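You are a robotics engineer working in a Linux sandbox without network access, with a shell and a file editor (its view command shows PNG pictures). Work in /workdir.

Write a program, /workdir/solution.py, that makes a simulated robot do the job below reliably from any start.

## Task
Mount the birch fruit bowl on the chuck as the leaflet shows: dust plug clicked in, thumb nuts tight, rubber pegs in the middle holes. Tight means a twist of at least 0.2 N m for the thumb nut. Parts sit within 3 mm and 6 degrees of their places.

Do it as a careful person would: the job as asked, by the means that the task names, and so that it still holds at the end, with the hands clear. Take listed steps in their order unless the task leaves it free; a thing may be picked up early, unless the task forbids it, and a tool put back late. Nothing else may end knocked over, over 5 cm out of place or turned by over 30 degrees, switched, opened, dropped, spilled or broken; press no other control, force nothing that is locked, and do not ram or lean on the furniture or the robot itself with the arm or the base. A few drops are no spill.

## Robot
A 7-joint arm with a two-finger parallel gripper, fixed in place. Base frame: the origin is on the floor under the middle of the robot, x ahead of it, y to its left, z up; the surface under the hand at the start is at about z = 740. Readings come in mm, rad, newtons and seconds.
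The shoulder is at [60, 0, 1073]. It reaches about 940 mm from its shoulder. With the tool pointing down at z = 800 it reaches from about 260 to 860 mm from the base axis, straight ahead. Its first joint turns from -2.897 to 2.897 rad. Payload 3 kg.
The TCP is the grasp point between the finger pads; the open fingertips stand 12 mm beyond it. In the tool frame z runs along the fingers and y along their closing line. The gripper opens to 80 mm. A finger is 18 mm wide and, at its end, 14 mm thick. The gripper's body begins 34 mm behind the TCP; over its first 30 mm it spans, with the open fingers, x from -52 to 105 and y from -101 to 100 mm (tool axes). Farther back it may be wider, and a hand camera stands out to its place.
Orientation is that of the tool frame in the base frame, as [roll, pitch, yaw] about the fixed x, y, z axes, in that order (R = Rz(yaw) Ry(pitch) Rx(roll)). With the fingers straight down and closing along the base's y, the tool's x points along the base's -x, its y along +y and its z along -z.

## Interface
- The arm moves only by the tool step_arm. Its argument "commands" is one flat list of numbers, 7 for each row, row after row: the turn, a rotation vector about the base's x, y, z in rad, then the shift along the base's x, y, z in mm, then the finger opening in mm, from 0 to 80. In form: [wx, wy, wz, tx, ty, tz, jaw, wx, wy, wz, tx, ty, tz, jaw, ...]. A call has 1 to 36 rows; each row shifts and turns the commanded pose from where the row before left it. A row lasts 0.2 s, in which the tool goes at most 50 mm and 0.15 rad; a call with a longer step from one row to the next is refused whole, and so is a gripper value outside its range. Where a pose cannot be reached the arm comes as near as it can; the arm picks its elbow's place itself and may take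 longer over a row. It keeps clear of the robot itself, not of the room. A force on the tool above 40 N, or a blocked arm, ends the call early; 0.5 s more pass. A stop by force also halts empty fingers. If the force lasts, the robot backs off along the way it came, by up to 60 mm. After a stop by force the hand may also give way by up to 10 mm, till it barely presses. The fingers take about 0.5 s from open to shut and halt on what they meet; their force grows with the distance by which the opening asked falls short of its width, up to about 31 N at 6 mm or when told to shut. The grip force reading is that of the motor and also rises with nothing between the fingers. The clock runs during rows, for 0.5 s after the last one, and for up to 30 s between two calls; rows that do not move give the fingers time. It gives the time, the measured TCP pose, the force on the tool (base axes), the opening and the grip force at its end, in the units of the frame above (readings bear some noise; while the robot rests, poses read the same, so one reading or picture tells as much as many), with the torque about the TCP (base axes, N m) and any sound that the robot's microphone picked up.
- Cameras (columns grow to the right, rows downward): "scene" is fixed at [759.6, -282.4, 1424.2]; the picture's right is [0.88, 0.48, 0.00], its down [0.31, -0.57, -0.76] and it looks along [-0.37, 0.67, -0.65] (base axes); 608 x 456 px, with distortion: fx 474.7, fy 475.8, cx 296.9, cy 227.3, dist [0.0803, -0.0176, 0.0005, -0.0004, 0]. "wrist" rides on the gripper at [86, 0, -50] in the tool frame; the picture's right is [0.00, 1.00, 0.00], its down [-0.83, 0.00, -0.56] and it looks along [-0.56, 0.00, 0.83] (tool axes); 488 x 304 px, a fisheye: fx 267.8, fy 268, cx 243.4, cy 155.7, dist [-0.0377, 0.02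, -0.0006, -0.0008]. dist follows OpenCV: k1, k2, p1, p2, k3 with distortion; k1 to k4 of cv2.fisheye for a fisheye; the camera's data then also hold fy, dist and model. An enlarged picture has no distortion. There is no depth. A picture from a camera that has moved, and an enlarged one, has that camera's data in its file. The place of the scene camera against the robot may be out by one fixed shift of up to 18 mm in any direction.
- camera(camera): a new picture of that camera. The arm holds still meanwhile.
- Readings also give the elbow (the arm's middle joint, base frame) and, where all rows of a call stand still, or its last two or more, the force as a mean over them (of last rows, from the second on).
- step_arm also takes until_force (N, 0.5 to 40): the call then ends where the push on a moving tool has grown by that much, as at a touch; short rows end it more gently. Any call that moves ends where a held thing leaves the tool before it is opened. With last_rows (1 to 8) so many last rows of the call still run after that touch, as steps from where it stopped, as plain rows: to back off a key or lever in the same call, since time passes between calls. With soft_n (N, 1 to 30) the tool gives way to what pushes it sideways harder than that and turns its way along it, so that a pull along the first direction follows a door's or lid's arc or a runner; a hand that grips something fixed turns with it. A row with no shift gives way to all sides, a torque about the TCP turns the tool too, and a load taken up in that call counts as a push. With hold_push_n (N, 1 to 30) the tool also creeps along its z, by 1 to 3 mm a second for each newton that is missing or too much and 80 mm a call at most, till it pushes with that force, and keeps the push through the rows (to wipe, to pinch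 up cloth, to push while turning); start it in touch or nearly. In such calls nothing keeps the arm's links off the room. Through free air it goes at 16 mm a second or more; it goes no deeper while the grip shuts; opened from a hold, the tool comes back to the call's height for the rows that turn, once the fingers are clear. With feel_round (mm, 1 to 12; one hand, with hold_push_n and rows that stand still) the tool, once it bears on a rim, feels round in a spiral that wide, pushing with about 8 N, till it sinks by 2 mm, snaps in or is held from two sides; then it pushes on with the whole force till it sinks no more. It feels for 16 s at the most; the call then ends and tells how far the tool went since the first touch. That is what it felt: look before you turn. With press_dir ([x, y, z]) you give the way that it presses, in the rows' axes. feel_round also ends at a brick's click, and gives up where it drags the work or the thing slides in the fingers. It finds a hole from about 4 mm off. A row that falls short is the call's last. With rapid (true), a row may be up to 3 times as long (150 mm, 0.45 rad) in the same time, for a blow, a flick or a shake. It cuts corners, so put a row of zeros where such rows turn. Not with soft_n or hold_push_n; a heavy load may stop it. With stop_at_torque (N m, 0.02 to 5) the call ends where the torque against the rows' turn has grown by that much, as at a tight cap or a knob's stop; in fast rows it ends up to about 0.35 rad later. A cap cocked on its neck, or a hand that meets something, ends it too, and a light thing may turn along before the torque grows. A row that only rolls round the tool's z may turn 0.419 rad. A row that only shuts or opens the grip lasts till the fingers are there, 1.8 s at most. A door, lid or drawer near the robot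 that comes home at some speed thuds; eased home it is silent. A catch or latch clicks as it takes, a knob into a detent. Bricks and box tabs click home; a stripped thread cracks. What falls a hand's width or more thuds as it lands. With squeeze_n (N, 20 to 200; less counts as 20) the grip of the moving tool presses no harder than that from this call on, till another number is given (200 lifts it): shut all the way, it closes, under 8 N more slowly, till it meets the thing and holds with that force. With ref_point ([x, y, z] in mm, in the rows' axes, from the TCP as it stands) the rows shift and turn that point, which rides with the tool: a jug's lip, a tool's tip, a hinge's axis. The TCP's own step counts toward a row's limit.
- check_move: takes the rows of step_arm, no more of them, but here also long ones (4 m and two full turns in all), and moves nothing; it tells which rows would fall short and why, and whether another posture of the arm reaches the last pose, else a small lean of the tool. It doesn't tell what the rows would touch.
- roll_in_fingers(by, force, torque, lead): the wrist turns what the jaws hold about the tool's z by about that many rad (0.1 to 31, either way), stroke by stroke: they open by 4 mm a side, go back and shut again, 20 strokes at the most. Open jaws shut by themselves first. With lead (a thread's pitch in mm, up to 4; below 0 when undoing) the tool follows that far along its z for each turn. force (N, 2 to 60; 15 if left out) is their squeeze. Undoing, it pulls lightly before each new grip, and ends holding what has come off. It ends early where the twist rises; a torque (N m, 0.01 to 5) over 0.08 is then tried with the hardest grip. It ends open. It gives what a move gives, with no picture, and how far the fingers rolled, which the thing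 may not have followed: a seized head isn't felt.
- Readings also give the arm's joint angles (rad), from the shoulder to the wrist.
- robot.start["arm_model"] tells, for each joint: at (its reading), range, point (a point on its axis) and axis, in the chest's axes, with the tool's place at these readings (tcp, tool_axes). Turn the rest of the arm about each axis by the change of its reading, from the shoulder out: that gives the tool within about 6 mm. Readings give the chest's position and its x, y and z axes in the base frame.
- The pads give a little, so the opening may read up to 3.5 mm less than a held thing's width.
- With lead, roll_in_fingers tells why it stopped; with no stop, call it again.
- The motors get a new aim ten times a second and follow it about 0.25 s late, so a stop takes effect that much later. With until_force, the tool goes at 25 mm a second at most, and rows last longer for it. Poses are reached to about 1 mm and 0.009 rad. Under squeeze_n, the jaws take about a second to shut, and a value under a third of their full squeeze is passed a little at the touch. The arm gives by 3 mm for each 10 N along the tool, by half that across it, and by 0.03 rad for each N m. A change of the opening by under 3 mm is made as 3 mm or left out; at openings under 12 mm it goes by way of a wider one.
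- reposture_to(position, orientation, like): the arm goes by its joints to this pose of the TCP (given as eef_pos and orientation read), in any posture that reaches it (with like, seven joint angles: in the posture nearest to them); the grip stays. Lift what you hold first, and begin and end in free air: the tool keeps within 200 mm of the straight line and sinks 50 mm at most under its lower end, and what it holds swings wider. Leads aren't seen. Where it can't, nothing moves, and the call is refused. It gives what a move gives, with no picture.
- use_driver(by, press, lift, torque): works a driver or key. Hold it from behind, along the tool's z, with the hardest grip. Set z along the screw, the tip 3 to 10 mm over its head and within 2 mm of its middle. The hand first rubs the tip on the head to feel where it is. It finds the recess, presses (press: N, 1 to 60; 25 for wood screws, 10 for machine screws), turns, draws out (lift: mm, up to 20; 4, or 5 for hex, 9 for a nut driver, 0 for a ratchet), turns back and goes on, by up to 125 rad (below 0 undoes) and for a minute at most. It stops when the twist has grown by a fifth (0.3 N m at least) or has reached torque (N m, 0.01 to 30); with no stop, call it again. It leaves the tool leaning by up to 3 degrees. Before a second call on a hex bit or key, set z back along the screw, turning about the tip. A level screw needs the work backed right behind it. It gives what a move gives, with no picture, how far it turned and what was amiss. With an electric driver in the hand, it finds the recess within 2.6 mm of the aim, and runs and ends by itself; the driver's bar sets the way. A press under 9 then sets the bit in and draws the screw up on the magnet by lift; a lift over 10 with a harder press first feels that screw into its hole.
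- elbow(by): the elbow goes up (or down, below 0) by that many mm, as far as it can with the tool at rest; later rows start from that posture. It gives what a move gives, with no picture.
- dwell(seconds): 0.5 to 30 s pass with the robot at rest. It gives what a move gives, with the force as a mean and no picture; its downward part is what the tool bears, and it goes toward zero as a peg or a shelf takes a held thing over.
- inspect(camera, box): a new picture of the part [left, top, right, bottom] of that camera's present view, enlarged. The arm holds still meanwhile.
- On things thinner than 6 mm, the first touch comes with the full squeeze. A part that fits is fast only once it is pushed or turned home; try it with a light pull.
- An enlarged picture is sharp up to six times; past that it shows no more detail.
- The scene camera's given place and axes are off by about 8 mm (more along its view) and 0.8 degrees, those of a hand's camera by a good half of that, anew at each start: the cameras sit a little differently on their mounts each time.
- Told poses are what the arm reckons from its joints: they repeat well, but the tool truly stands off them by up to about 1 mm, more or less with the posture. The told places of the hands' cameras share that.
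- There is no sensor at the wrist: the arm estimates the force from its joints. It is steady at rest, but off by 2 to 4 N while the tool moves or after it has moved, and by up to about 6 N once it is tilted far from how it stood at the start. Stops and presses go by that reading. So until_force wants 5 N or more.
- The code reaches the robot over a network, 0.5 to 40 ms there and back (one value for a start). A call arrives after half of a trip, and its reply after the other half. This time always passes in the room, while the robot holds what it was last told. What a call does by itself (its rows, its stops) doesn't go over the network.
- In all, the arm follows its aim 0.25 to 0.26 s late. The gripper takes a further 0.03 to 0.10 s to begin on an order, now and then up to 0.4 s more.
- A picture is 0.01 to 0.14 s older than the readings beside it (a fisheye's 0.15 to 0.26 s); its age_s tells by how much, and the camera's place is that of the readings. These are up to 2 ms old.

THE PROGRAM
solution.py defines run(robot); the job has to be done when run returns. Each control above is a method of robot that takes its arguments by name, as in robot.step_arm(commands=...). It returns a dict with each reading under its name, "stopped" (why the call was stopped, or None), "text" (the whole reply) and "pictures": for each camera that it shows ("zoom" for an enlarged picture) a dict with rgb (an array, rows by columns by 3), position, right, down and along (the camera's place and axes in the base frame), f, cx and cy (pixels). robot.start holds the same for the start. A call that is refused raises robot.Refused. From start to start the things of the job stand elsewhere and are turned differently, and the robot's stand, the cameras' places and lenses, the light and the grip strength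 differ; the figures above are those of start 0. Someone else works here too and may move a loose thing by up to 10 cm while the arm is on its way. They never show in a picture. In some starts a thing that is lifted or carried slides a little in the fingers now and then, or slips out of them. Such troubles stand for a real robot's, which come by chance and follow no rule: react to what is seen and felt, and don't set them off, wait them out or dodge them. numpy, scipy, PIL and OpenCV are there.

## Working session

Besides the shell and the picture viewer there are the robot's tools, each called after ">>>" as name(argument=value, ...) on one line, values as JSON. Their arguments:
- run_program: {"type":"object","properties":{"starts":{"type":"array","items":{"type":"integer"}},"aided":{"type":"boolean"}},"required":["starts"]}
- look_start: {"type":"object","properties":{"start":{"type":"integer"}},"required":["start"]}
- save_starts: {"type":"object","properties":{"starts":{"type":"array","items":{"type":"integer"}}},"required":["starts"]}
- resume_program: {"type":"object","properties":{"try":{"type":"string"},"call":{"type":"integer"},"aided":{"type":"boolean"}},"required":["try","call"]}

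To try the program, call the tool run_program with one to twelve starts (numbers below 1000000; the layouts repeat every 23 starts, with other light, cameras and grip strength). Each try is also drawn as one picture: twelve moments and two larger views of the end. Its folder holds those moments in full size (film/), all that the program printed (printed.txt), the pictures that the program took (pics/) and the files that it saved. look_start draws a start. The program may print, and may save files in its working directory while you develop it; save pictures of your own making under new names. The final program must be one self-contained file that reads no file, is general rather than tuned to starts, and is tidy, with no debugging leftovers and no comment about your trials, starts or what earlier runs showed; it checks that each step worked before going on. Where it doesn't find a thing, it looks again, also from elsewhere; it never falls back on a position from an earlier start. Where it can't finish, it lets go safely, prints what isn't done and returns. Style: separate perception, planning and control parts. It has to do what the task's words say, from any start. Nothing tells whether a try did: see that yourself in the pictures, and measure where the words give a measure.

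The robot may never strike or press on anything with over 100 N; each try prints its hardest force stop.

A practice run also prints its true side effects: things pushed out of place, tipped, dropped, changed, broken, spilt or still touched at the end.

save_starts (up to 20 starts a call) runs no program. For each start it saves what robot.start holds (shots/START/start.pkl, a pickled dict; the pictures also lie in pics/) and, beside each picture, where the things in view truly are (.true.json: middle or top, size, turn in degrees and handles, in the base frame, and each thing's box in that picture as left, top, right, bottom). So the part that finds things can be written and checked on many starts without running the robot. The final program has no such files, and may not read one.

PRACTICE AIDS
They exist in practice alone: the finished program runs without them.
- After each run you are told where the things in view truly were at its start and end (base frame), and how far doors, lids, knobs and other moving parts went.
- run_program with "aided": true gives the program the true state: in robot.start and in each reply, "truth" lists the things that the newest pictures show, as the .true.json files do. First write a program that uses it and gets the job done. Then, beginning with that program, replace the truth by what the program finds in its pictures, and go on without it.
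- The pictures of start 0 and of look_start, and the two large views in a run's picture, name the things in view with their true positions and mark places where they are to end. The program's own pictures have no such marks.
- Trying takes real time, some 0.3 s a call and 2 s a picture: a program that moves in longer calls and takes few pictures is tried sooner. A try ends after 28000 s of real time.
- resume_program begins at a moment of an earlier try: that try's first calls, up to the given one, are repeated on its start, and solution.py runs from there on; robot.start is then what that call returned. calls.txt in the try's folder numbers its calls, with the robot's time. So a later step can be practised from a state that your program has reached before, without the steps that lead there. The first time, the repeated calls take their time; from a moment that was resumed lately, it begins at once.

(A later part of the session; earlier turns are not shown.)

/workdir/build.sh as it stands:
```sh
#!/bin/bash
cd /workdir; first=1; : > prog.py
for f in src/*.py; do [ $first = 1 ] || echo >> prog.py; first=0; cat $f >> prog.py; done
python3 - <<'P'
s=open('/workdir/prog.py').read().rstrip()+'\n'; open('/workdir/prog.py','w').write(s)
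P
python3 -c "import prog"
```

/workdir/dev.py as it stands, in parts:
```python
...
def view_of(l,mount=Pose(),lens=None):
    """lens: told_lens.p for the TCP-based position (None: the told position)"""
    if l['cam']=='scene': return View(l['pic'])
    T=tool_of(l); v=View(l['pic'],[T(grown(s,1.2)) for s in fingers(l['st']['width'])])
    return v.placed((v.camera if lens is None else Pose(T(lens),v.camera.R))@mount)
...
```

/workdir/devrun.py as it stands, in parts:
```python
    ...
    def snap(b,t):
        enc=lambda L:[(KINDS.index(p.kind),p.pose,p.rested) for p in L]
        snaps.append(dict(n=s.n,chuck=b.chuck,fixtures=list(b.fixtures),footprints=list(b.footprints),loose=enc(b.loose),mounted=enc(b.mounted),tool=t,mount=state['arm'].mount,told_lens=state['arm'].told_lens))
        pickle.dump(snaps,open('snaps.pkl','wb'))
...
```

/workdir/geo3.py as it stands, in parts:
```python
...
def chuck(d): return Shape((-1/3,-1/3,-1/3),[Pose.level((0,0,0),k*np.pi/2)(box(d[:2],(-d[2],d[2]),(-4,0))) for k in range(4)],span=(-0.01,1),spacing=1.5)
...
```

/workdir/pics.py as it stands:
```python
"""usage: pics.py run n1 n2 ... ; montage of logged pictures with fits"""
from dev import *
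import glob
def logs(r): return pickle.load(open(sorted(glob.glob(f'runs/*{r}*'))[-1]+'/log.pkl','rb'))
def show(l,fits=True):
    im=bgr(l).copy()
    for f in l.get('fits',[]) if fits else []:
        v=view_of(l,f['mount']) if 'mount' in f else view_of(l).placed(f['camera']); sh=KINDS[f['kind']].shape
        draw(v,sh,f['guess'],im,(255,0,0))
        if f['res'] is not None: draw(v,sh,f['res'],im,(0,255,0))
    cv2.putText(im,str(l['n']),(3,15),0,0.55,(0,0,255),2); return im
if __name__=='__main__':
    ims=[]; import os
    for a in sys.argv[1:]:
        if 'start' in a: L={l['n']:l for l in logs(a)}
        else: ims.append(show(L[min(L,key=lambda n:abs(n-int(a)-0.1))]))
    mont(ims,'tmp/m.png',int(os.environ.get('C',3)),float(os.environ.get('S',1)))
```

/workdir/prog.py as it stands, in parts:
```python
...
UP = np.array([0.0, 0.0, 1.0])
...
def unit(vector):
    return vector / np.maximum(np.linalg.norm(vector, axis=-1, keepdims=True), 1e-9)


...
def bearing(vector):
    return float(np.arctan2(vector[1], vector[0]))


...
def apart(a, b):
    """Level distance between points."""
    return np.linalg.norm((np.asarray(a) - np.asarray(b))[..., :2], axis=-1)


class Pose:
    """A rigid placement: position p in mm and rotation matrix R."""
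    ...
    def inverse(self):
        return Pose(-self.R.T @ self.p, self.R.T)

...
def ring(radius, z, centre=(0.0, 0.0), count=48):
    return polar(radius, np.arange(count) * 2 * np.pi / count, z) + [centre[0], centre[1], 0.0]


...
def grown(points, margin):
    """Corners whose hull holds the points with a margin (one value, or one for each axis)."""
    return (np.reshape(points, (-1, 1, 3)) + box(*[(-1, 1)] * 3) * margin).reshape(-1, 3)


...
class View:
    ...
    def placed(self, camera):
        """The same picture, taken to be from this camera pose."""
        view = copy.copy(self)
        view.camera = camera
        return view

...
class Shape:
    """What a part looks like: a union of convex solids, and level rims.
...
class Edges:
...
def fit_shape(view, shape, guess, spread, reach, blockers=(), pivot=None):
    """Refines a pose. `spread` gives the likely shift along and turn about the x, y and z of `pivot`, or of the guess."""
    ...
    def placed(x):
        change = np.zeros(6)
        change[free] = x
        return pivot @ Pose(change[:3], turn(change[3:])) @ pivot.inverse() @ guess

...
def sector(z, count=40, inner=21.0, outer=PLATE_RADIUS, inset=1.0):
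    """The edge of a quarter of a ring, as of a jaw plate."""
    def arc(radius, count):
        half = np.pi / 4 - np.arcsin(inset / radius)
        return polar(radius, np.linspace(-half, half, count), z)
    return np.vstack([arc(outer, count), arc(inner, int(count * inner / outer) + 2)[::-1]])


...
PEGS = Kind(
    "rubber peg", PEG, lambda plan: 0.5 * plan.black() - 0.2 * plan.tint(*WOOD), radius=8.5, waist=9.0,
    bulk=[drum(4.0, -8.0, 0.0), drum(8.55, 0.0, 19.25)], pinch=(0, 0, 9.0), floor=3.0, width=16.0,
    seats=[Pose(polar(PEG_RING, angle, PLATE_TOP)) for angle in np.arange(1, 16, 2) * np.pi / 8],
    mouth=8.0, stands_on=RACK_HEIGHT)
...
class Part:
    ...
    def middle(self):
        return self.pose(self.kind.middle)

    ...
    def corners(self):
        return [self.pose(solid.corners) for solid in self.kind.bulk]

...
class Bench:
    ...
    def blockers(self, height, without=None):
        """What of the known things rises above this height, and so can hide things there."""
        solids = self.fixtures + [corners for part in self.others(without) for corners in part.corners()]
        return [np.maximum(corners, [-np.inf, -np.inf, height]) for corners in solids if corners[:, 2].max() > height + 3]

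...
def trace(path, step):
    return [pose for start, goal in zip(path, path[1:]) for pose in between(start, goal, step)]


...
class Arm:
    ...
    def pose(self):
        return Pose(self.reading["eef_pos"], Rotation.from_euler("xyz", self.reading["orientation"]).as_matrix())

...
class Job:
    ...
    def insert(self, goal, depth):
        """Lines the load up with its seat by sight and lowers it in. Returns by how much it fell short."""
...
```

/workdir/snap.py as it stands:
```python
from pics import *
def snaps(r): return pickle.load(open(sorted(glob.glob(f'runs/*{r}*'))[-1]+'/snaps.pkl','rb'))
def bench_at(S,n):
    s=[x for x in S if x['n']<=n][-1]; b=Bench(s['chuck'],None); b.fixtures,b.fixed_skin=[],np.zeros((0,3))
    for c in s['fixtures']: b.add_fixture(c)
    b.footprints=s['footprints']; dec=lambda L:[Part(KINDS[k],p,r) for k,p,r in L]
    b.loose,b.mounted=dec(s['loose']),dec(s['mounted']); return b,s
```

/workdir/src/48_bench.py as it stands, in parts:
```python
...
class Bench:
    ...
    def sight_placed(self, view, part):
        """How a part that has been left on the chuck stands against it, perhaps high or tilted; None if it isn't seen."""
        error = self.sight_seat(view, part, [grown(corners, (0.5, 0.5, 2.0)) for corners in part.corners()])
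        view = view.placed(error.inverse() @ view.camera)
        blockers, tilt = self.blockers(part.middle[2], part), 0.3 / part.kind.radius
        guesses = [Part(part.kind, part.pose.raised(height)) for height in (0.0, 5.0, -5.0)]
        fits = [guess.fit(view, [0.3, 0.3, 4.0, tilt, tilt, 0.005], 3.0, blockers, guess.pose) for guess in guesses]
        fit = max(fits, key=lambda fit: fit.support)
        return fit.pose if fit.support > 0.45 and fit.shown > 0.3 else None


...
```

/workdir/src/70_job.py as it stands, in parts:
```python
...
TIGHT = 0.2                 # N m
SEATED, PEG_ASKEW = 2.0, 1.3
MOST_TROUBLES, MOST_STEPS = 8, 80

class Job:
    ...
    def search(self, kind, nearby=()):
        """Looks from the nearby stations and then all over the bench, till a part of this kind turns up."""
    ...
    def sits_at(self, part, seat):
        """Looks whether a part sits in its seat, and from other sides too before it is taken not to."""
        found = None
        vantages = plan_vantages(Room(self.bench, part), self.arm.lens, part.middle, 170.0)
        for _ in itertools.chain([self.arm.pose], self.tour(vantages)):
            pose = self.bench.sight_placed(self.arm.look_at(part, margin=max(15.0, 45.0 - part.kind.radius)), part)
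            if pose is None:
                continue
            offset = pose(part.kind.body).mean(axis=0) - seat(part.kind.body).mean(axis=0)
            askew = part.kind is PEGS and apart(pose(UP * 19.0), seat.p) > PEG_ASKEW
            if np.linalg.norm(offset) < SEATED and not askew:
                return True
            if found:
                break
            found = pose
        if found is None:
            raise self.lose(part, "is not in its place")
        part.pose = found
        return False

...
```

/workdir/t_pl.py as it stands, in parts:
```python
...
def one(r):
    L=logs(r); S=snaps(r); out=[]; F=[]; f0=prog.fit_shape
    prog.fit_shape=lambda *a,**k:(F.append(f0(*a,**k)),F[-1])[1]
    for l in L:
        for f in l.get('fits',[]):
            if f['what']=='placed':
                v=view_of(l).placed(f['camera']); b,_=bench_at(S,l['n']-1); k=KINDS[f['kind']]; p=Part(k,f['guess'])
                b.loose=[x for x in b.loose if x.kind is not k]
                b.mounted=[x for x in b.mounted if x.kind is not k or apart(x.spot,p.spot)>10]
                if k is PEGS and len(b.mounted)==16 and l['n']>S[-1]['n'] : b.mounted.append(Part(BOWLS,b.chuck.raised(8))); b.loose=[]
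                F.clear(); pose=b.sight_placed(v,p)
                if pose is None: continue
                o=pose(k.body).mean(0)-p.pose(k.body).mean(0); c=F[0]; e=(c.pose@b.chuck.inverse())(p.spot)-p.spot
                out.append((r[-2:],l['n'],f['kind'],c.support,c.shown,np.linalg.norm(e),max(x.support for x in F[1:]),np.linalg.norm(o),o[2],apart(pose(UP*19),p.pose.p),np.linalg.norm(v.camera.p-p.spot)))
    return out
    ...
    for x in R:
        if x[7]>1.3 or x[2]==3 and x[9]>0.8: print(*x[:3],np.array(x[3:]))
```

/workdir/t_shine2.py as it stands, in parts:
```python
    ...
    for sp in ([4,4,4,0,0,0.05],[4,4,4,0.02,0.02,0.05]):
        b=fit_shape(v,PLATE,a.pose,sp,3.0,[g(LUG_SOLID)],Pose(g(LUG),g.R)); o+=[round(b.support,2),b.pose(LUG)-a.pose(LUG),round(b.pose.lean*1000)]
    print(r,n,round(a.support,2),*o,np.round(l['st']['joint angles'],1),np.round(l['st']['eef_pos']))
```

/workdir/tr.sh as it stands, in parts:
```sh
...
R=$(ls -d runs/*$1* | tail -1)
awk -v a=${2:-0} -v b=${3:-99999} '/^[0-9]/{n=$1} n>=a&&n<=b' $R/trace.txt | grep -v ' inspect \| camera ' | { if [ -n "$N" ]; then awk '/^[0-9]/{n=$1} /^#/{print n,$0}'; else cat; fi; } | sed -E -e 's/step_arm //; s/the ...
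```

```bash
cd /workdir; cat > tmp/t.py <<'E'
import sys; sys.path.insert(0,'/workdir')
from snap import *
r='031_start69'; L=logs(r); S=snaps(r); C=S[0]['chuck']; print(C.p,np.degrees(C.yaw))
last={}
for l in L:
    for t in l['truth'] or []:
        if t['centre'][2]>825 and t['centre'][2]<850 and ('peg' in t['name'] or 'plate' in t['name']):
            key=(t['name'][-5:],int(np.degrees(bearing(np.array(t['centre'])-C.p))//45 if 'peg' in t['name'] else round(bearing(np.array(t['centre'])-C.p)/1.57)%4))
            val=(t['centre'],t['yaw'],t['tilt'])
            if last.get(key)!=val and (l['n']>380 or 'plate' in t['name']): print(l['n'],key,val)
            last[key]=val
E
python3 tmp/t.py
```

```text
[423.91 452.41 821.23] 0.06435589531840773
126 ('plate', 1) ([424.0, 523.0, 832.0], 90.0, 0)
141 ('plate', 0) ([495.0, 453.0, 832.0], 0.0, 0)
154 ('plate', 2) ([353.0, 453.0, 832.0], 180.0, 0)
169 ('plate', 3) ([424.0, 382.0, 832.0], -90.0, 0)
399 ('r peg', 1) ([464.0, 548.0, 836.0], 22.0, 0)
412 ('r peg', 0) ([520.0, 492.0, 836.0], 0.0, 0)
424 ('r peg', 2) ([385.0, 548.0, 836.0], 45.0, 0)
437 ('r peg', -1) ([520.0, 413.0, 836.0], -45.0, 0)
449 ('r peg', 3) ([329.0, 492.0, 836.0], -45.0, 0)
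462 ('r peg', -2) ([464.0, 357.0, 836.0], -88.0, 0)
475 ('r peg', -4) ([328.0, 413.0, 836.0], 23.0, 0)
488 ('r peg', -3) ([385.0, 357.0, 836.0], 0.0, 0)
516 ('r peg', -3) ([385.0, 356.0, 836.0], -1.0, 0)
```

```bash
cd /workdir; cat > t_pl3.py <<'E'
from snap import *
import multiprocessing as mp, prog
holes=[(ring(3.1, PLATE_TOP, hole, 24), -1) for hole in PLATE_HOLES]; top=[(sector(8.0),1)]
gr=[(sector(PLATE_TOP, 30, g - 0.45, g + 0.45, 4.7), -1) for g in (96.5, 111.1)]
V={'none':None,'all.4':(holes+top+gr,.4,1),'all0':(holes+top+gr,0,1),'old':(holes+top,0,4),'old1':(holes+top,0,1),'holes':(holes,0,1),'hg':(holes+gr,0,1),'hg4':(holes+gr,0,4),'all0x4':(holes+top+gr,0,4)}
def one(r):
    L=logs(r); S=snaps(r); out=[]
    for l in L:
        for f in l.get('fits',[]):
            if f['what']=='placed' and f['kind']==3 and f['res'] is not None:
                v=view_of(l).placed(f['camera']); b,_=bench_at(S,l['n']-1); k=PEGS; p=Part(k,f['guess'])
                b.loose=[x for x in b.loose if x.kind is not k]
                b.mounted=[x for x in b.mounted if x.kind is not k or apart(x.spot,p.spot)>10]
                if len(b.mounted)==16 and l['n']>S[-1]['n'] : continue
                row=[]; plates=sorted((x for x in b.mounted if x.kind is PLATES),key=lambda x:apart(x.spot,p.spot))
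                for name,var in V.items():
                    e=Pose(); sup=0
                    if var:
                        sh=Shape(BRIGHT,rims=[((b.chuck.inverse()@x.pose)(rim),sg) for x in plates[:var[2]] for rim,sg in var[0]],shine=var[1])
                        c=fit_shape(v,sh,b.chuck,[1.5,1.5,1,0,0,.008],3.0,[grown(c,(.5,.5,2)) for c in p.corners()]+b.blockers(b.chuck.p[2]+8),Pose(p.spot)); e=c.pose@b.chuck.inverse(); sup=c.support
                    v2=v.placed(e.inverse()@v.camera)
                    fit=p.fit(v2,[2,2,0,0,0,0],3.0,b.blockers(p.middle[2],p)); o=fit.pose.p-p.pose.p
                    rad=unit((p.spot-b.chuck.p)*[1,1,0]); tan=np.cross(UP,rad); row.append((o@rad,o@tan,sup,*o[:2]))
                out.append(row)
    return out
if __name__=='__main__':
  for A in mp.Pool(2).map(one,sys.argv[1:]):
    A=np.array(A)
    for i,n in enumerate(V): print(n,'mean',A[:,i].mean(0),'std',A[:,i].std(0))
E
python3 t_pl3.py 031_start69 031_start79
```

```text
none mean [-0.33 -0.02  0.   -0.02  0.3 ] std [0.6  0.69 0.   0.62 0.69]
all.4 mean [-0.65 -0.09  0.94 -0.09  0.14] std [0.61 0.65 0.04 0.5  0.97]
all0 mean [-0.65 -0.09  0.94 -0.09  0.14] std [0.62 0.65 0.05 0.5  0.98]
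old mean [-0.53  0.1   0.7   0.17  0.13] std [0.59 0.73 0.13 0.68 0.82]
old1 mean [-0.61 -0.09  0.93 -0.05  0.26] std [0.68 0.64 0.08 0.48 0.98]
holes mean [-0.71 -0.07  0.74 -0.07  0.34] std [0.66 0.64 0.2  0.52 0.97]
hg mean [-0.66 -0.02  0.94 -0.05  0.09] std [0.61 0.66 0.05 0.55 0.96]
hg4 mean [-0.69  0.04  0.84  0.01  0.09] std [0.55 0.62 0.12 0.6  0.9 ]
all0x4 mean [-0.66  0.08  0.76  0.06  0.13] std [0.57 0.78 0.12 0.7  0.93]
none mean [-0.33  0.66  0.   -0.4   0.4 ] std [0.62 0.69 0.   0.6  0.86]
all.4 mean [ 0.33  0.05  0.96 -0.13 -0.17] std [0.28 0.54 0.02 0.51 0.42]
all0 mean [ 0.33  0.05  0.96 -0.13 -0.17] std [0.28 0.53 0.02 0.51 0.42]
old mean [ 0.33  0.12  0.72  0.02 -0.13] std [0.3  0.44 0.12 0.45 0.44]
old1 mean [ 0.37  0.08  0.94 -0.05 -0.2 ] std [0.35 0.51 0.03 0.48 0.51]
holes mean [ 0.21  0.17  0.78 -0.02 -0.06] std [0.27 0.45 0.11 0.46 0.36]
hg mean [ 0.31  0.15  0.95 -0.11 -0.11] std [0.27 0.45 0.03 0.52 0.32]
hg4 mean [ 0.32  0.09  0.87 -0.04 -0.16] std [0.2  0.38 0.07 0.43 0.29]
all0x4 mean [ 0.34  0.07  0.8  -0.07 -0.17] std [0.19 0.51 0.08 0.51 0.34]
```

```bash
cd /workdir; python3 - <<'E'
def sub(f,a,b):
    s=open(f).read(); assert a in s,(f,a); open(f,'w').write(s.replace(a,b,1))
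sub('src/48_bench.py','0.3 / part.kind.radius','0.6 / part.kind.radius')
sub('src/48_bench.py','[0.3, 0.3, 4.0, tilt','[0.6, 0.6, 4.0, tilt')
s=open('t_pl.py').read().replace("apart(pose(UP*19),p.pose.p)","pose.lean*10").replace("x[7]>1.3 or x[2]==3 and x[9]>0.8","x[7]>1.8 or x[9]>0.45").replace("dz top","dz lean*10"); open('t_pl.py','w').write(s)
E
./build.sh; python3 t_pl.py 031_start69 031_start79; cat > tmp/t.py <<'E'
import sys; sys.path.insert(0,'/workdir')
from snap import *
for r in ('029_start56','027_start56','026_start56'):
  try: L=logs(r)
  except Exception as e: print(r,e); continue
  for l in L:
    x=[(t['centre'],t['tilt']) for t in l['truth'] or [] if t['tilt'] and 'leaflet' not in t['name']]
    if x: print(r,l['n'],l['cam'],l['pic'].get('model'),l['st']['eef_pos'],x)
E
python3 tmp/t.py | head
```

```text
kind n | csup cshown cerr sup off dz lean*10 dist
0 5 min [  0.99   0.5    0.1    0.83   0.64  -3.54   0.11 131.72] 
     med [  1.     0.62   0.23   0.87   2.3   -1.7    0.24 143.82] 
     max [  1.     0.7    0.31   0.91   3.62  -0.03   0.48 165.45]
1 8 min [  0.71   0.28   0.43   0.85   0.32  -0.62   0.01 133.44] 
     med [  0.9    0.55   0.63   0.91   0.88   0.15   0.03 140.07] 
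     max [  1.     0.67   1.61   0.96   1.34   1.     0.07 148.75]
2 16 min [  0.89   0.38   0.23   0.83   0.4   -1.47   0.02 133.05] 
     med [  0.97   0.72   0.81   0.93   1.01  -0.56   0.05 140.15] 
     max [  0.99   0.95   1.63   0.97   1.6    0.85   0.12 148.64]
3 59 min [  0.84   0.09   0.22   0.84   0.16  -1.69   0.01 128.66] 
     med [  0.96   0.56   0.92   1.     0.84  -0.08   0.07 169.62] 
     max [  1.     0.83   2.22   1.     2.14   2.11   0.34 310.01]
4 2 min [  0.8    0.33   0.81   0.96   0.36   0.15   0.01 132.68] 
     med [  0.83   0.35   0.82   0.98   0.93   0.68   0.01 138.62] 
     max [  0.85   0.36   0.83   1.     1.49   1.21   0.01 144.56]
69 462 3 [  0.93   0.67   0.59   0.99   1.86   1.78   0.13 133.87]
69 498 3 [  0.85   0.63   0.35   0.99   2.14   2.11   0.23 170.33]
69 546 3 [  0.96   0.43   1.64   1.     1.8    1.64   0.04 177.79]
79 132 0 [  1.     0.56   0.28   0.89   3.27  -3.21   0.12 143.82]
79 134 0 [  1.     0.62   0.31   0.91   3.62  -3.54   0.26 165.45]
79 141 0 [  1.     0.5    0.23   0.86   2.3   -1.7    0.48 147.33]
029_start56 52 scene radial [520.7, -80.2, 995.4] [([559.0, -176.0, 837.0], 9)]
027_start56 9 scene None [522.4, -79.5, 906.7] [([522.0, -79.0, 874.0], 1)]
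027_start56 10 scene radial [522.4, -79.5, 906.7] [([522.0, -79.0, 874.0], 1)]
027_start56 12 scene None [521.3, -80.3, 903.9] [([522.0, -80.0, 872.0], 4)]
027_start56 13 scene radial [521.3, -80.3, 903.9] [([522.0, -80.0, 872.0], 4)]
027_start56 15 scene None [521.5, -80.5, 902.7] [([560.0, -176.0, 836.0], 1), ([523.0, -80.0, 871.0], 5)]
027_start56 16 scene radial [521.5, -80.5, 902.7] [([560.0, -176.0, 836.0], 1), ([523.0, -80.0, 871.0], 5)]
027_start56 18 scene None [521.8, -80.4, 902.3] [([560.0, -176.0, 836.0], 1), ([523.0, -80.0, 871.0], 5)]
027_start56 19 scene radial [521.8, -80.4, 902.3] [([560.0, -176.0, 836.0], 1), ([523.0, -80.0, 871.0], 5)]
026_start56 5 scene None [521.9, -79.3, 906.7] [([522.0, -79.0, 874.0], 2)]
```

```bash
cd /workdir; python3 - <<'E'
def sub(f,a,b):
    s=open(f).read(); assert a in s,(f,a); open(f,'w').write(s.replace(a,b,1))
f='src/70_job.py'
sub(f,'''            offset = pose(part.kind.body).mean(axis=0) - seat(part.kind.body).mean(axis=0)
            askew = part.kind is PEGS and apart(pose(UP * 19.0), seat.p) > PEG_ASKEW
            if np.linalg.norm(offset) < SEATED and not askew:
''','''            offset = pose(part.kind.middle) - seat(part.kind.middle)
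            if offset[2] < SEAT_PLAY and apart(offset, 0.0) < SEAT_PLAY and Part(part.kind, pose).upright:
''')
sub(f,'SEATED, PEG_ASKEW = 2.0, 1.3\n','SEAT_PLAY = 2.5\n')
E
./build.sh
cat > sm.sh <<'E'
#!/bin/bash
# summary of runs: sm.sh 032
for R in runs/*$1*; do python3 - $R <<'P'
import sys,re
T=open(sys.argv[1]+'/trace.txt').read().split('\n'); o=[]
def col(tag,f): return [f(l) for l in T if l.startswith('# '+tag)]
ins={}
for l in T:
    if l.startswith('# LOWER'): low=float(l.split()[-1])
    if l.startswith('# INSERT'): k=l.split()[3]; ins.setdefault(k,[]).append(f"{low:.0f}>{float(l.split()[-1]):.0f}" if low>1.5 else '.')
held=[float(re.search(r'(\d\.\d\d)/',l)[1]) for l in T if l.startswith('# HELD')]
slid=[l[7:].replace('  ',' ') for l in T if l.startswith('# HELD') and ('NONE' in l or max(abs(float(x)) for x in re.search(r'\[(.*?)\]',l)[1].split())>2)]
fs=[float(re.search(r'(\d\.\d\d)/',l)[1]) for l in T if l.startswith('# SIGHT') and 'False' in l]
ts=[float(re.search(r'(\d\.\d\d)/',l)[1]) for l in T if l.startswith('# SIGHT') and 'True' in l]
print(sys.argv[1][-3:],col('MAP',lambda l:l.split('missing')[1].replace(', ','')[:9]),'aside',sum(l.endswith('aside') for l in T),'false',len(fs),max(fs,default=0),'true',min(ts,default=0),'held',min(held,default=0),' '.join(k+':'+' '.join(v).replace('. ','.') for k,v in ins.items()),*slid,*[l for l in T if l.startswith('# TRUTH') and not l.endswith(' 0') and 'leaflet' not in l])
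P
done
E
chmod +x sm.sh; ./sm.sh 031
```

```text
t69 [' [00000] '] aside 1 false 24 0.52 true 0.73 held 0.69 plug:. plate:9>0 8>0 8>-0 8>0 nut:7>-1 7>-0 8>-0 . peg:6>-1 6>-0 .8>0 .6>1 8>0 6>-0 . bowl:.
t79 [' [00000] '] aside 2 false 52 0.58 true 0.77 held 0.75 plug:2>-2 plate:22>1 8>2 22>1 8>1 nut:8>-0 8>0 .. peg:..6>0 ....7>0 bowl:.
```

>>> run_program(starts=[70,71,72,73,74,75,76,77,78,80], aided=true)

```text
start 70: the program ran to its end; ended at 963 s after 521 calls; force stops 0; side effects: none; picture: runs/032_start70/film.png
truly, at the start (base frame, mm): jaw plate middle [263.0, 417.0, 750.0], turned 162.0 degrees; jaw plate middle [432.0, 568.0, 750.0], turned -40.0 degrees; jaw plate middle [312.0, 725.0, 750.0], turned 32.0 degrees; jaw plate middle [147.0, 581.0, 750.0], turned -30.0 degrees; rubber peg middle [714.0, 57.0, 761.0], turned -45.0 degrees; rubber peg middle [747.0, 24.0, 761.0], turned -45.0 degrees; rubber peg middle [750.0, 92.0, 761.0], turned -45.0 degrees; rubber peg middle [782.0, 59.0, 761.0], turned -45.0 degrees; rubber peg middle [785.0, 127.0, 761.0], turned -45.0 degrees; rubber peg middle [817.0, 95.0, 761.0], turned -45.0 degrees; rubber peg middle [820.0, 163.0, 761.0], turned -45.0 degrees; rubber peg middle [853.0, 130.0, 761.0], turned -45.0 degrees; birch fruit bowl middle [705.0, 286.0, 772.0], turned -57.0 degrees; dust plug middle [369.0, 245.0, 753.0], turned -55.0 degrees; thumb nut middle [542.0, 216.0, 752.0], turned 103.0 degrees; thumb nut middle [594.0, 171.0, 752.0], turned -42.0 degrees
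truly, at the end (base frame, mm): jaw plate middle [495.0, 453.0, 832.0], turned 90.0 degrees; jaw plate middle [566.0, 382.0, 832.0], turned 1.0 degrees; jaw plate middle [495.0, 311.0, 832.0], turned -90.0 degrees; jaw plate middle [424.0, 382.0, 832.0], turned 180.0 degrees; rubber peg middle [399.0, 342.0, 836.0], turned -22.0 degrees; rubber peg middle [455.0, 285.0, 836.0], turned -89.0 degrees; rubber peg middle [399.0, 421.0, 836.0], turned 9.0 degrees; rubber peg middle [535.0, 287.0, 836.0], turned 0.0 degrees; rubber peg middle [455.0, 477.0, 836.0], turned -22.0 degrees; rubber peg middle [590.0, 343.0, 836.0], turned 0.0 degrees; rubber peg middle [534.0, 478.0, 836.0], turned 23.0 degrees; rubber peg middle [590.0, 422.0, 836.0], turned -179.0 degrees; birch fruit bowl middle [495.0, 382.0, 862.0], turned -124.0 degrees; chuck leaflet middle [797.0, 537.0, 873.0], turned -47.0 degrees
[518] The bowl is mounted.

start 71: the program ran to its end; ended at 2175 s after 1222 calls; force stops 0; side effects: none; picture: runs/032_start71/film.png
truly, at the start (base frame, mm): jaw plate middle [223.0, 448.0, 750.0], turned -42.0 degrees; jaw plate middle [326.0, 734.0, 750.0], turned -132.0 degrees; jaw plate middle [143.0, 809.0, 750.0], turned -46.0 degrees; jaw plate middle [42.0, 640.0, 750.0], turned -111.0 degrees; rubber peg middle [608.0, 163.0, 761.0], turned -45.0 degrees; rubber peg middle [641.0, 130.0, 761.0], turned -45.0 degrees; rubber peg middle [643.0, 198.0, 761.0], turned -45.0 degrees; rubber peg middle [676.0, 165.0, 761.0], turned -45.0 degrees; rubber peg middle [679.0, 233.0, 761.0], turned -45.0 degrees; rubber peg middle [711.0, 201.0, 761.0], turned -45.0 degrees; rubber peg middle [714.0, 269.0, 761.0], turned -45.0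 degrees; rubber peg middle [747.0, 236.0, 761.0], turned -45.0 degrees; birch fruit bowl middle [555.0, 443.0, 772.0], turned -21.0 degrees; dust plug middle [308.0, 365.0, 753.0], turned -45.0 degrees; thumb nut middle [401.0, 326.0, 752.0], turned -48.0 degrees; thumb nut middle [355.0, 394.0, 752.0], turned 130.0 degrees
truly, at the end (base frame, mm): jaw plate middle [459.0, 488.0, 832.0], turned 0.0 degrees; jaw plate middle [389.0, 558.0, 832.0], turned 90.0 degrees; jaw plate middle [389.0, 417.0, 832.0], turned -90.0 degrees; jaw plate middle [318.0, 488.0, 832.0], turned -180.0 degrees; rubber peg middle [350.0, 391.0, 836.0], turned -20.0 degrees; rubber peg middle [293.0, 448.0, 836.0], turned -45.0 degrees; rubber peg middle [429.0, 392.0, 836.0], turned -43.0 degrees; rubber peg middle [293.0, 527.0, 836.0], turned 45.0 degrees; rubber peg middle [484.0, 448.0, 836.0], turned -94.0 degrees; rubber peg middle [484.0, 528.0, 836.0], turned -48.0 degrees; rubber peg middle [607.0, 346.0, 748.0], turned -45.0 degrees; birch fruit bowl middle [160.0, 619.0, 772.0], turned -61.0 degrees; dust plug middle [389.0, 488.0, 820.0], turned -45.0 degrees; thumb nut middle [427.0, 488.0, 842.0], turned -56.0 degrees; thumb nut middle [389.0, 526.0, 842.0], turned 75.0 degrees; thumb nut middle [351.0, 488.0, 842.0], turned -46.0 degrees
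[564] Trouble: a rubber peg is not in its place.
[1219] Stopped: too many tries have failed. Not done: rubber peg, fruit bowl.

start 72: the program ran to its end; ended at 2638 s after 1133 calls; force stops 0; side effects: none; picture: runs/032_start72/film.png
truly, at the start (base frame, mm): jaw plate middle [289.0, 398.0, 750.0], turned -139.0 degrees; jaw plate middle [351.0, 661.0, 750.0], turned -131.0 degrees; jaw plate middle [263.0, 847.0, 750.0], turned -31.0 degrees; jaw plate middle [148.0, 604.0, 750.0], turned -7.0 degrees; rubber peg middle [643.0, 127.0, 761.0], turned -45.0 degrees; rubber peg middle [676.0, 95.0, 761.0], turned -45.0 degrees; rubber peg middle [679.0, 163.0, 761.0], turned -45.0 degrees; rubber peg middle [711.0, 130.0, 761.0], turned -45.0 degrees; rubber peg middle [714.0, 198.0, 761.0], turned -45.0 degrees; rubber peg middle [747.0, 165.0, 761.0], turned -45.0 degrees; rubber peg middle [750.0, 233.0, 761.0], turned -45.0 degrees; rubber peg middle [782.0, 201.0, 761.0], turned -45.0 degrees; birch fruit bowl middle [586.0, 304.0, 772.0], turned -53.0 degrees; dust plug middle [340.0, 259.0, 753.0], turned 46.0 degrees; thumb nut middle [401.0, 317.0, 752.0], turned -30.0 degrees; thumb nut middle [397.0, 250.0, 752.0], turned -31.0 degrees
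truly, at the end (base frame, mm): 
[121] Trouble: a thumb nut slipped out of the fingers.
[394] Trouble: a jaw plate slipped out of the fingers.
[1002] Trouble: a jaw plate slipped out of the fingers.
[1131] Stopped: too many tries have failed. Not done: jaw plate, thumb nut, rubber peg, fruit bowl.

start 73: the program ran to its end; ended at 213 s after 119 calls; force stops 0; side effects: none; picture: runs/032_start73/film.png
truly, at the start (base frame, mm): jaw plate middle [416.0, 62.0, 750.0], turned 61.0 degrees; jaw plate middle [659.0, 161.0, 750.0], turned 77.0 degrees; jaw plate middle [718.0, 334.0, 750.0], turned 111.0 degrees; jaw plate middle [462.0, 295.0, 750.0], turned -5.0 degrees; rubber peg middle [495.0, -415.0, 761.0], turned -90.0 degrees; rubber peg middle [495.0, -461.0, 761.0], turned -90.0 degrees; rubber peg middle [545.0, -415.0, 761.0], turned -90.0 degrees; rubber peg middle [545.0, -461.0, 761.0], turned -90.0 degrees; rubber peg middle [595.0, -415.0, 761.0], turned -90.0 degrees; rubber peg middle [595.0, -461.0, 761.0], turned -90.0 degrees; rubber peg middle [645.0, -415.0, 761.0], turned -90.0 degrees; rubber peg middle [645.0, -461.0, 761.0], turned -90.0 degrees; birch fruit bowl middle [609.0, -194.0, 772.0], turned -87.0 degrees; dust plug middle [404.0, -121.0, 753.0], turned -46.0 degrees; thumb nut middle [382.0, -173.0, 752.0], turned -90.0 degrees; thumb nut middle [474.0, -159.0, 752.0], turned -95.0 degrees
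truly, at the end (base frame, mm): jaw plate middle [566.0, -133.0, 815.0], turned -67.0 degrees; jaw plate middle [659.0, 161.0, 750.0], turned 77.0 degrees; jaw plate middle [718.0, 334.0, 750.0], turned 111.0 degrees; jaw plate middle [462.0, 295.0, 750.0], turned -5.0 degrees; rubber peg middle [495.0, -415.0, 761.0], turned -90.0 degrees; rubber peg middle [495.0, -461.0, 761.0], turned -90.0 degrees; rubber peg middle [545.0, -415.0, 761.0], turned -90.0 degrees; rubber peg middle [545.0, -461.0, 761.0], turned -90.0 degrees; rubber peg middle [595.0, -415.0, 761.0], turned -90.0 degrees; rubber peg middle [595.0, -461.0, 761.0], turned -90.0 degrees; rubber peg middle [645.0, -415.0, 761.0], turned -90.0 degrees; rubber peg middle [645.0, -461.0, 761.0], turned -90.0 degrees; birch fruit bowl middle [610.0, -198.0, 772.0], turned -86.0 degrees; dust plug middle [570.0, -30.0, 820.0], turned -68.0 degrees; thumb nut middle [382.0, -173.0, 752.0], turned -90.0 degrees; thumb nut middle [503.0, -306.0, 752.0], turned -88.0 degrees
[109] Trouble: the fingers did not shut on a jaw plate.
[115] Trouble: the arm stopped on its way: out of reach.
[115] Trouble: there is no free place on the table.
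[115] Trouble: there is no free place on the table.
[115] Trouble: there is no free place on the table.
[115] Trouble: there is no free place on the table.
[115] Trouble: there is no free place on the table.
[115] Trouble: there is no free place on the table.
[115] Stopped: too many tries have failed. Not done: jaw plate, thumb nut, rubber peg, fruit bowl.

start 74: the program ran to its end; ended at 1082 s after 568 calls; force stops 0; side effects: none; picture: runs/032_start74/film.png
truly, at the start (base frame, mm): jaw plate middle [252.0, 442.0, 750.0], turned 109.0 degrees; jaw plate middle [452.0, 535.0, 750.0], turned 36.0 degrees; jaw plate middle [287.0, 727.0, 750.0], turned 18.0 degrees; jaw plate middle [78.0, 563.0, 750.0], turned -174.0 degrees; rubber peg middle [643.0, 57.0, 761.0], turned -45.0 degrees; rubber peg middle [676.0, 24.0, 761.0], turned -45.0 degrees; rubber peg middle [679.0, 92.0, 761.0], turned -45.0 degrees; rubber peg middle [711.0, 59.0, 761.0], turned -45.0 degrees; rubber peg middle [714.0, 127.0, 761.0], turned -45.0 degrees; rubber peg middle [747.0, 95.0, 761.0], turned -45.0 degrees; rubber peg middle [750.0, 163.0, 761.0], turned -45.0 degrees; rubber peg middle [782.0, 130.0, 761.0], turned -45.0 degrees; birch fruit bowl middle [611.0, 236.0, 772.0], turned -48.0 degrees; dust plug middle [284.0, 295.0, 753.0], turned 92.0 degrees; thumb nut middle [402.0, 279.0, 752.0], turned -34.0 degrees; thumb nut middle [362.0, 335.0, 752.0], turned 34.0 degrees
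truly, at the end (base frame, mm): jaw plate middle [495.0, 382.0, 832.0], turned 0.0 degrees; jaw plate middle [425.0, 453.0, 832.0], turned 90.0 degrees; jaw plate middle [353.0, 382.0, 832.0], turned 180.0 degrees; jaw plate middle [424.0, 311.0, 832.0], turned -90.0 degrees; rubber peg middle [385.0, 286.0, 836.0], turned -22.0 degrees; rubber peg middle [329.0, 342.0, 836.0], turned 23.0 degrees; rubber peg middle [464.0, 286.0, 836.0], turned -89.0 degrees; rubber peg middle [328.0, 421.0, 836.0], turned 45.0 degrees; rubber peg middle [520.0, 342.0, 836.0], turned -114.0 degrees; rubber peg middle [385.0, 478.0, 836.0], turned 47.0 degrees; rubber peg middle [520.0, 422.0, 836.0], turned -3.0 degrees; rubber peg middle [464.0, 478.0, 836.0], turned 26.0 degrees; birch fruit bowl middle [423.0, 383.0, 862.0], turned -94.0 degrees; chuck leaflet middle [680.0, 588.0, 873.0], turned -43.0 degrees
[565] The bowl is mounted.

start 75: the program ran to its end; ended at 1019 s after 538 calls; force stops 1, the hardest at 40 N; side effects: none; picture: runs/032_start75/film.png
truly, at the start (base frame, mm): jaw plate middle [349.0, 150.0, 750.0], turned -151.0 degrees; jaw plate middle [558.0, 192.0, 750.0], turned -74.0 degrees; jaw plate middle [690.0, 396.0, 750.0], turned -127.0 degrees; jaw plate middle [488.0, 380.0, 750.0], turned 171.0 degrees; rubber peg middle [445.0, -365.0, 761.0], turned -90.0 degrees; rubber peg middle [445.0, -411.0, 761.0], turned -90.0 degrees; rubber peg middle [495.0, -365.0, 761.0], turned -90.0 degrees; rubber peg middle [495.0, -411.0, 761.0], turned -90.0 degrees; rubber peg middle [545.0, -365.0, 761.0], turned -90.0 degrees; rubber peg middle [545.0, -411.0, 761.0], turned -90.0 degrees; rubber peg middle [595.0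, -365.0, 761.0], turned -90.0 degrees; rubber peg middle [595.0, -411.0, 761.0], turned -90.0 degrees; birch fruit bowl middle [584.0, -227.0, 772.0], turned -89.0 degrees; dust plug middle [322.0, 8.0, 753.0], turned -95.0 degrees; thumb nut middle [402.0, -6.0, 752.0], turned 158.0 degrees; thumb nut middle [448.0, -118.0, 752.0], turned -80.0 degrees
truly, at the end (base frame, mm): jaw plate middle [570.0, -30.0, 832.0], turned -45.0 degrees; jaw plate middle [570.0, 70.0, 832.0], turned 46.0 degrees; jaw plate middle [470.0, -30.0, 832.0], turned -135.0 degrees; jaw plate middle [470.0, 70.0, 832.0], turned 135.0 degrees; rubber peg middle [424.0, -20.0, 836.0], turned -67.0 degrees; rubber peg middle [424.0, 60.0, 836.0], turned -23.0 degrees; rubber peg middle [480.0, -75.0, 836.0], turned -135.0 degrees; rubber peg middle [480.0, 116.0, 836.0], turned 1.0 degrees; rubber peg middle [559.0, -76.0, 836.0], turned -157.0 degrees; rubber peg middle [559.0, 115.0, 836.0], turned 1.0 degrees; rubber peg middle [616.0, -19.0, 836.0], turned -157.0 degrees; rubber peg middle [615.0, 60.0, 836.0], turned -22.0 degrees; birch fruit bowl middle [521.0, 20.0, 862.0], turned -44.0 degrees; chuck leaflet middle [827.0, 37.0, 873.0], turned -100.0 degrees
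[69] Trouble: a dust plug is no longer where it was seen.
[535] The bowl is mounted.

start 76: the program ran to its end; ended at 1119 s after 564 calls; force stops 0; side effects: none; picture: runs/032_start76/film.png
truly, at the start (base frame, mm): jaw plate middle [274.0, 550.0, 750.0], turned 133.0 degrees; jaw plate middle [480.0, 704.0, 750.0], turned 143.0 degrees; jaw plate middle [320.0, 812.0, 750.0], turned -88.0 degrees; jaw plate middle [133.0, 673.0, 750.0], turned 31.0 degrees; rubber peg middle [750.0, 163.0, 761.0], turned -45.0 degrees; rubber peg middle [782.0, 130.0, 761.0], turned -45.0 degrees; rubber peg middle [785.0, 198.0, 761.0], turned -45.0 degrees; rubber peg middle [817.0, 165.0, 761.0], turned -45.0 degrees; rubber peg middle [820.0, 233.0, 761.0], turned -45.0 degrees; rubber peg middle [853.0, 201.0, 761.0], turned -45.0 degrees; rubber peg middle [856.0, 269.0, 761.0], turned -45.0 degrees; rubber peg middle [888.0, 236.0, 761.0], turned -45.0 degrees; birch fruit bowl middle [705.0, 343.0, 772.0], turned -47.0 degrees; dust plug middle [345.0, 392.0, 753.0], turned -48.0 degrees; thumb nut middle [530.0, 367.0, 752.0], turned -39.0 degrees; thumb nut middle [507.0, 275.0, 752.0], turned 145.0 degrees
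truly, at the end (base frame, mm): jaw plate middle [601.0, 488.0, 832.0], turned 1.0 degrees; jaw plate middle [530.0, 558.0, 832.0], turned 91.0 degrees; jaw plate middle [460.0, 488.0, 832.0], turned 180.0 degrees; jaw plate middle [531.0, 417.0, 832.0], turned -90.0 degrees; rubber peg middle [491.0, 392.0, 836.0], turned -22.0 degrees; rubber peg middle [435.0, 448.0, 836.0], turned 22.0 degrees; rubber peg middle [570.0, 393.0, 836.0], turned -89.0 degrees; rubber peg middle [435.0, 527.0, 836.0], turned -45.0 degrees; rubber peg middle [625.0, 528.0, 836.0], turned 1.0 degrees; rubber peg middle [569.0, 583.0, 836.0], turned -44.0 degrees; rubber peg middle [626.0, 448.0, 836.0], turned 113.0 degrees; rubber peg middle [490.0, 583.0, 836.0], turned -85.0 degrees; birch fruit bowl middle [530.0, 488.0, 862.0], turned -92.0 degrees; chuck leaflet middle [800.0, 595.0, 873.0], turned -38.0 degrees
[561] The bowl is mounted.

start 77: the program ran to its end; ended at 1073 s after 552 calls; force stops 0; side effects: none; picture: runs/032_start77/film.png
truly, at the start (base frame, mm): jaw plate middle [256.0, 420.0, 750.0], turned 39.0 degrees; jaw plate middle [401.0, 549.0, 750.0], turned 152.0 degrees; jaw plate middle [317.0, 768.0, 750.0], turned 5.0 degrees; jaw plate middle [153.0, 617.0, 750.0], turned 40.0 degrees; rubber peg middle [679.0, 92.0, 761.0], turned -45.0 degrees; rubber peg middle [711.0, 59.0, 761.0], turned -45.0 degrees; rubber peg middle [714.0, 127.0, 761.0], turned -45.0 degrees; rubber peg middle [747.0, 95.0, 761.0], turned -45.0 degrees; rubber peg middle [750.0, 163.0, 761.0], turned -45.0 degrees; rubber peg middle [782.0, 130.0, 761.0], turned -45.0 degrees; rubber peg middle [785.0, 198.0, 761.0], turned -45.0 degrees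; rubber peg middle [817.0, 165.0, 761.0], turned -45.0 degrees; birch fruit bowl middle [650.0, 304.0, 772.0], turned -40.0 degrees; dust plug middle [358.0, 295.0, 753.0], turned 170.0 degrees; thumb nut middle [418.0, 242.0, 752.0], turned -45.0 degrees; thumb nut middle [480.0, 228.0, 752.0], turned -122.0 degrees
truly, at the end (base frame, mm): jaw plate middle [530.0, 417.0, 832.0], turned 0.0 degrees; jaw plate middle [459.0, 488.0, 832.0], turned 90.0 degrees; jaw plate middle [460.0, 346.0, 832.0], turned -90.0 degrees; jaw plate middle [389.0, 417.0, 832.0], turned -180.0 degrees; rubber peg middle [420.0, 321.0, 836.0], turned -22.0 degrees; rubber peg middle [364.0, 377.0, 836.0], turned 22.0 degrees; rubber peg middle [499.0, 321.0, 836.0], turned -22.0 degrees; rubber peg middle [364.0, 456.0, 836.0], turned 45.0 degrees; rubber peg middle [555.0, 377.0, 836.0], turned -90.0 degrees; rubber peg middle [420.0, 513.0, 836.0], turned 45.0 degrees; rubber peg middle [555.0, 456.0, 836.0], turned 0.0 degrees; rubber peg middle [499.0, 513.0, 836.0], turned 22.0 degrees; birch fruit bowl middle [460.0, 416.0, 862.0], turned -108.0 degrees; chuck leaflet middle [714.0, 613.0, 873.0], turned -33.0 degrees
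[549] The bowl is mounted.

start 78: the program ran to its end; ended at 1115 s after 565 calls; force stops 0; side effects: none; picture: runs/032_start78/film.png
truly, at the start (base frame, mm): jaw plate middle [277.0, 467.0, 750.0], turned 52.0 degrees; jaw plate middle [447.0, 643.0, 750.0], turned -139.0 degrees; jaw plate middle [334.0, 791.0, 750.0], turned -56.0 degrees; jaw plate middle [147.0, 633.0, 750.0], turned -136.0 degrees; rubber peg middle [714.0, 127.0, 761.0], turned -45.0 degrees; rubber peg middle [747.0, 95.0, 761.0], turned -45.0 degrees; rubber peg middle [750.0, 163.0, 761.0], turned -45.0 degrees; rubber peg middle [782.0, 130.0, 761.0], turned -45.0 degrees; rubber peg middle [785.0, 198.0, 761.0], turned -45.0 degrees; rubber peg middle [817.0, 165.0, 761.0], turned -45.0 degrees; rubber peg middle [820.0, 233.0, 761.0], turned -45.0 degrees; rubber peg middle [853.0, 201.0, 761.0], turned -45.0 degrees; birch fruit bowl middle [618.0, 357.0, 772.0], turned -39.0 degrees; dust plug middle [416.0, 399.0, 753.0], turned 68.0 degrees; thumb nut middle [454.0, 247.0, 752.0], turned -48.0 degrees; thumb nut middle [433.0, 206.0, 752.0], turned -52.0 degrees
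truly, at the end (base frame, mm): jaw plate middle [566.0, 453.0, 832.0], turned 0.0 degrees; jaw plate middle [495.0, 523.0, 832.0], turned 90.0 degrees; jaw plate middle [424.0, 453.0, 832.0], turned 180.0 degrees; jaw plate middle [495.0, 382.0, 832.0], turned -90.0 degrees; rubber peg middle [455.0, 356.0, 836.0], turned -22.0 degrees; rubber peg middle [399.0, 413.0, 836.0], turned 22.0 degrees; rubber peg middle [535.0, 357.0, 836.0], turned -22.0 degrees; rubber peg middle [399.0, 492.0, 836.0], turned 45.0 degrees; rubber peg middle [590.0, 413.0, 836.0], turned -1.0 degrees; rubber peg middle [455.0, 548.0, 836.0], turned -45.0 degrees; rubber peg middle [591.0, 492.0, 836.0], turned 44.0 degrees; rubber peg middle [535.0, 548.0, 836.0], turned -158.0 degrees; birch fruit bowl middle [496.0, 454.0, 862.0], turned -107.0 degrees; chuck leaflet middle [711.0, 706.0, 873.0], turned -49.0 degrees
[562] The bowl is mounted.

start 80: the program ran to its end; ended at 1120 s after 575 calls; force stops 0; side effects: none; picture: runs/032_start80/film.png
truly, at the start (base frame, mm): jaw plate middle [175.0, 430.0, 750.0], turned 44.0 degrees; jaw plate middle [317.0, 626.0, 750.0], turned -58.0 degrees; jaw plate middle [204.0, 847.0, 750.0], turned -55.0 degrees; jaw plate middle [44.0, 650.0, 750.0], turned 170.0 degrees; rubber peg middle [573.0, 127.0, 761.0], turned -45.0 degrees; rubber peg middle [605.0, 95.0, 761.0], turned -45.0 degrees; rubber peg middle [608.0, 163.0, 761.0], turned -45.0 degrees; rubber peg middle [641.0, 130.0, 761.0], turned -45.0 degrees; rubber peg middle [643.0, 198.0, 761.0], turned -45.0 degrees; rubber peg middle [676.0, 165.0, 761.0], turned -45.0 degrees; rubber peg middle [679.0, 233.0, 761.0], turned -45.0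 degrees; rubber peg middle [711.0, 201.0, 761.0], turned -45.0 degrees; birch fruit bowl middle [502.0, 328.0, 772.0], turned -57.0 degrees; dust plug middle [284.0, 252.0, 753.0], turned -27.0 degrees; thumb nut middle [298.0, 374.0, 752.0], turned -104.0 degrees; thumb nut middle [353.0, 237.0, 752.0], turned 161.0 degrees
truly, at the end (base frame, mm): jaw plate middle [354.0, 524.0, 832.0], turned 90.0 degrees; jaw plate middle [424.0, 452.0, 832.0], turned 0.0 degrees; jaw plate middle [353.0, 382.0, 832.0], turned -90.0 degrees; jaw plate middle [283.0, 453.0, 832.0], turned -180.0 degrees; rubber peg middle [314.0, 356.0, 836.0], turned 1.0 degrees; rubber peg middle [258.0, 413.0, 836.0], turned -44.0 degrees; rubber peg middle [393.0, 357.0, 836.0], turned 1.0 degrees; rubber peg middle [258.0, 492.0, 836.0], turned -44.0 degrees; rubber peg middle [449.0, 413.0, 836.0], turned -44.0 degrees; rubber peg middle [314.0, 548.0, 836.0], turned -47.0 degrees; rubber peg middle [449.0, 492.0, 836.0], turned -24.0 degrees; rubber peg middle [394.0, 549.0, 836.0], turned 23.0 degrees; birch fruit bowl middle [354.0, 453.0, 862.0], turned -104.0 degrees; chuck leaflet middle [603.0, 687.0, 873.0], turned -50.0 degrees
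[572] The bowl is mounted.
```

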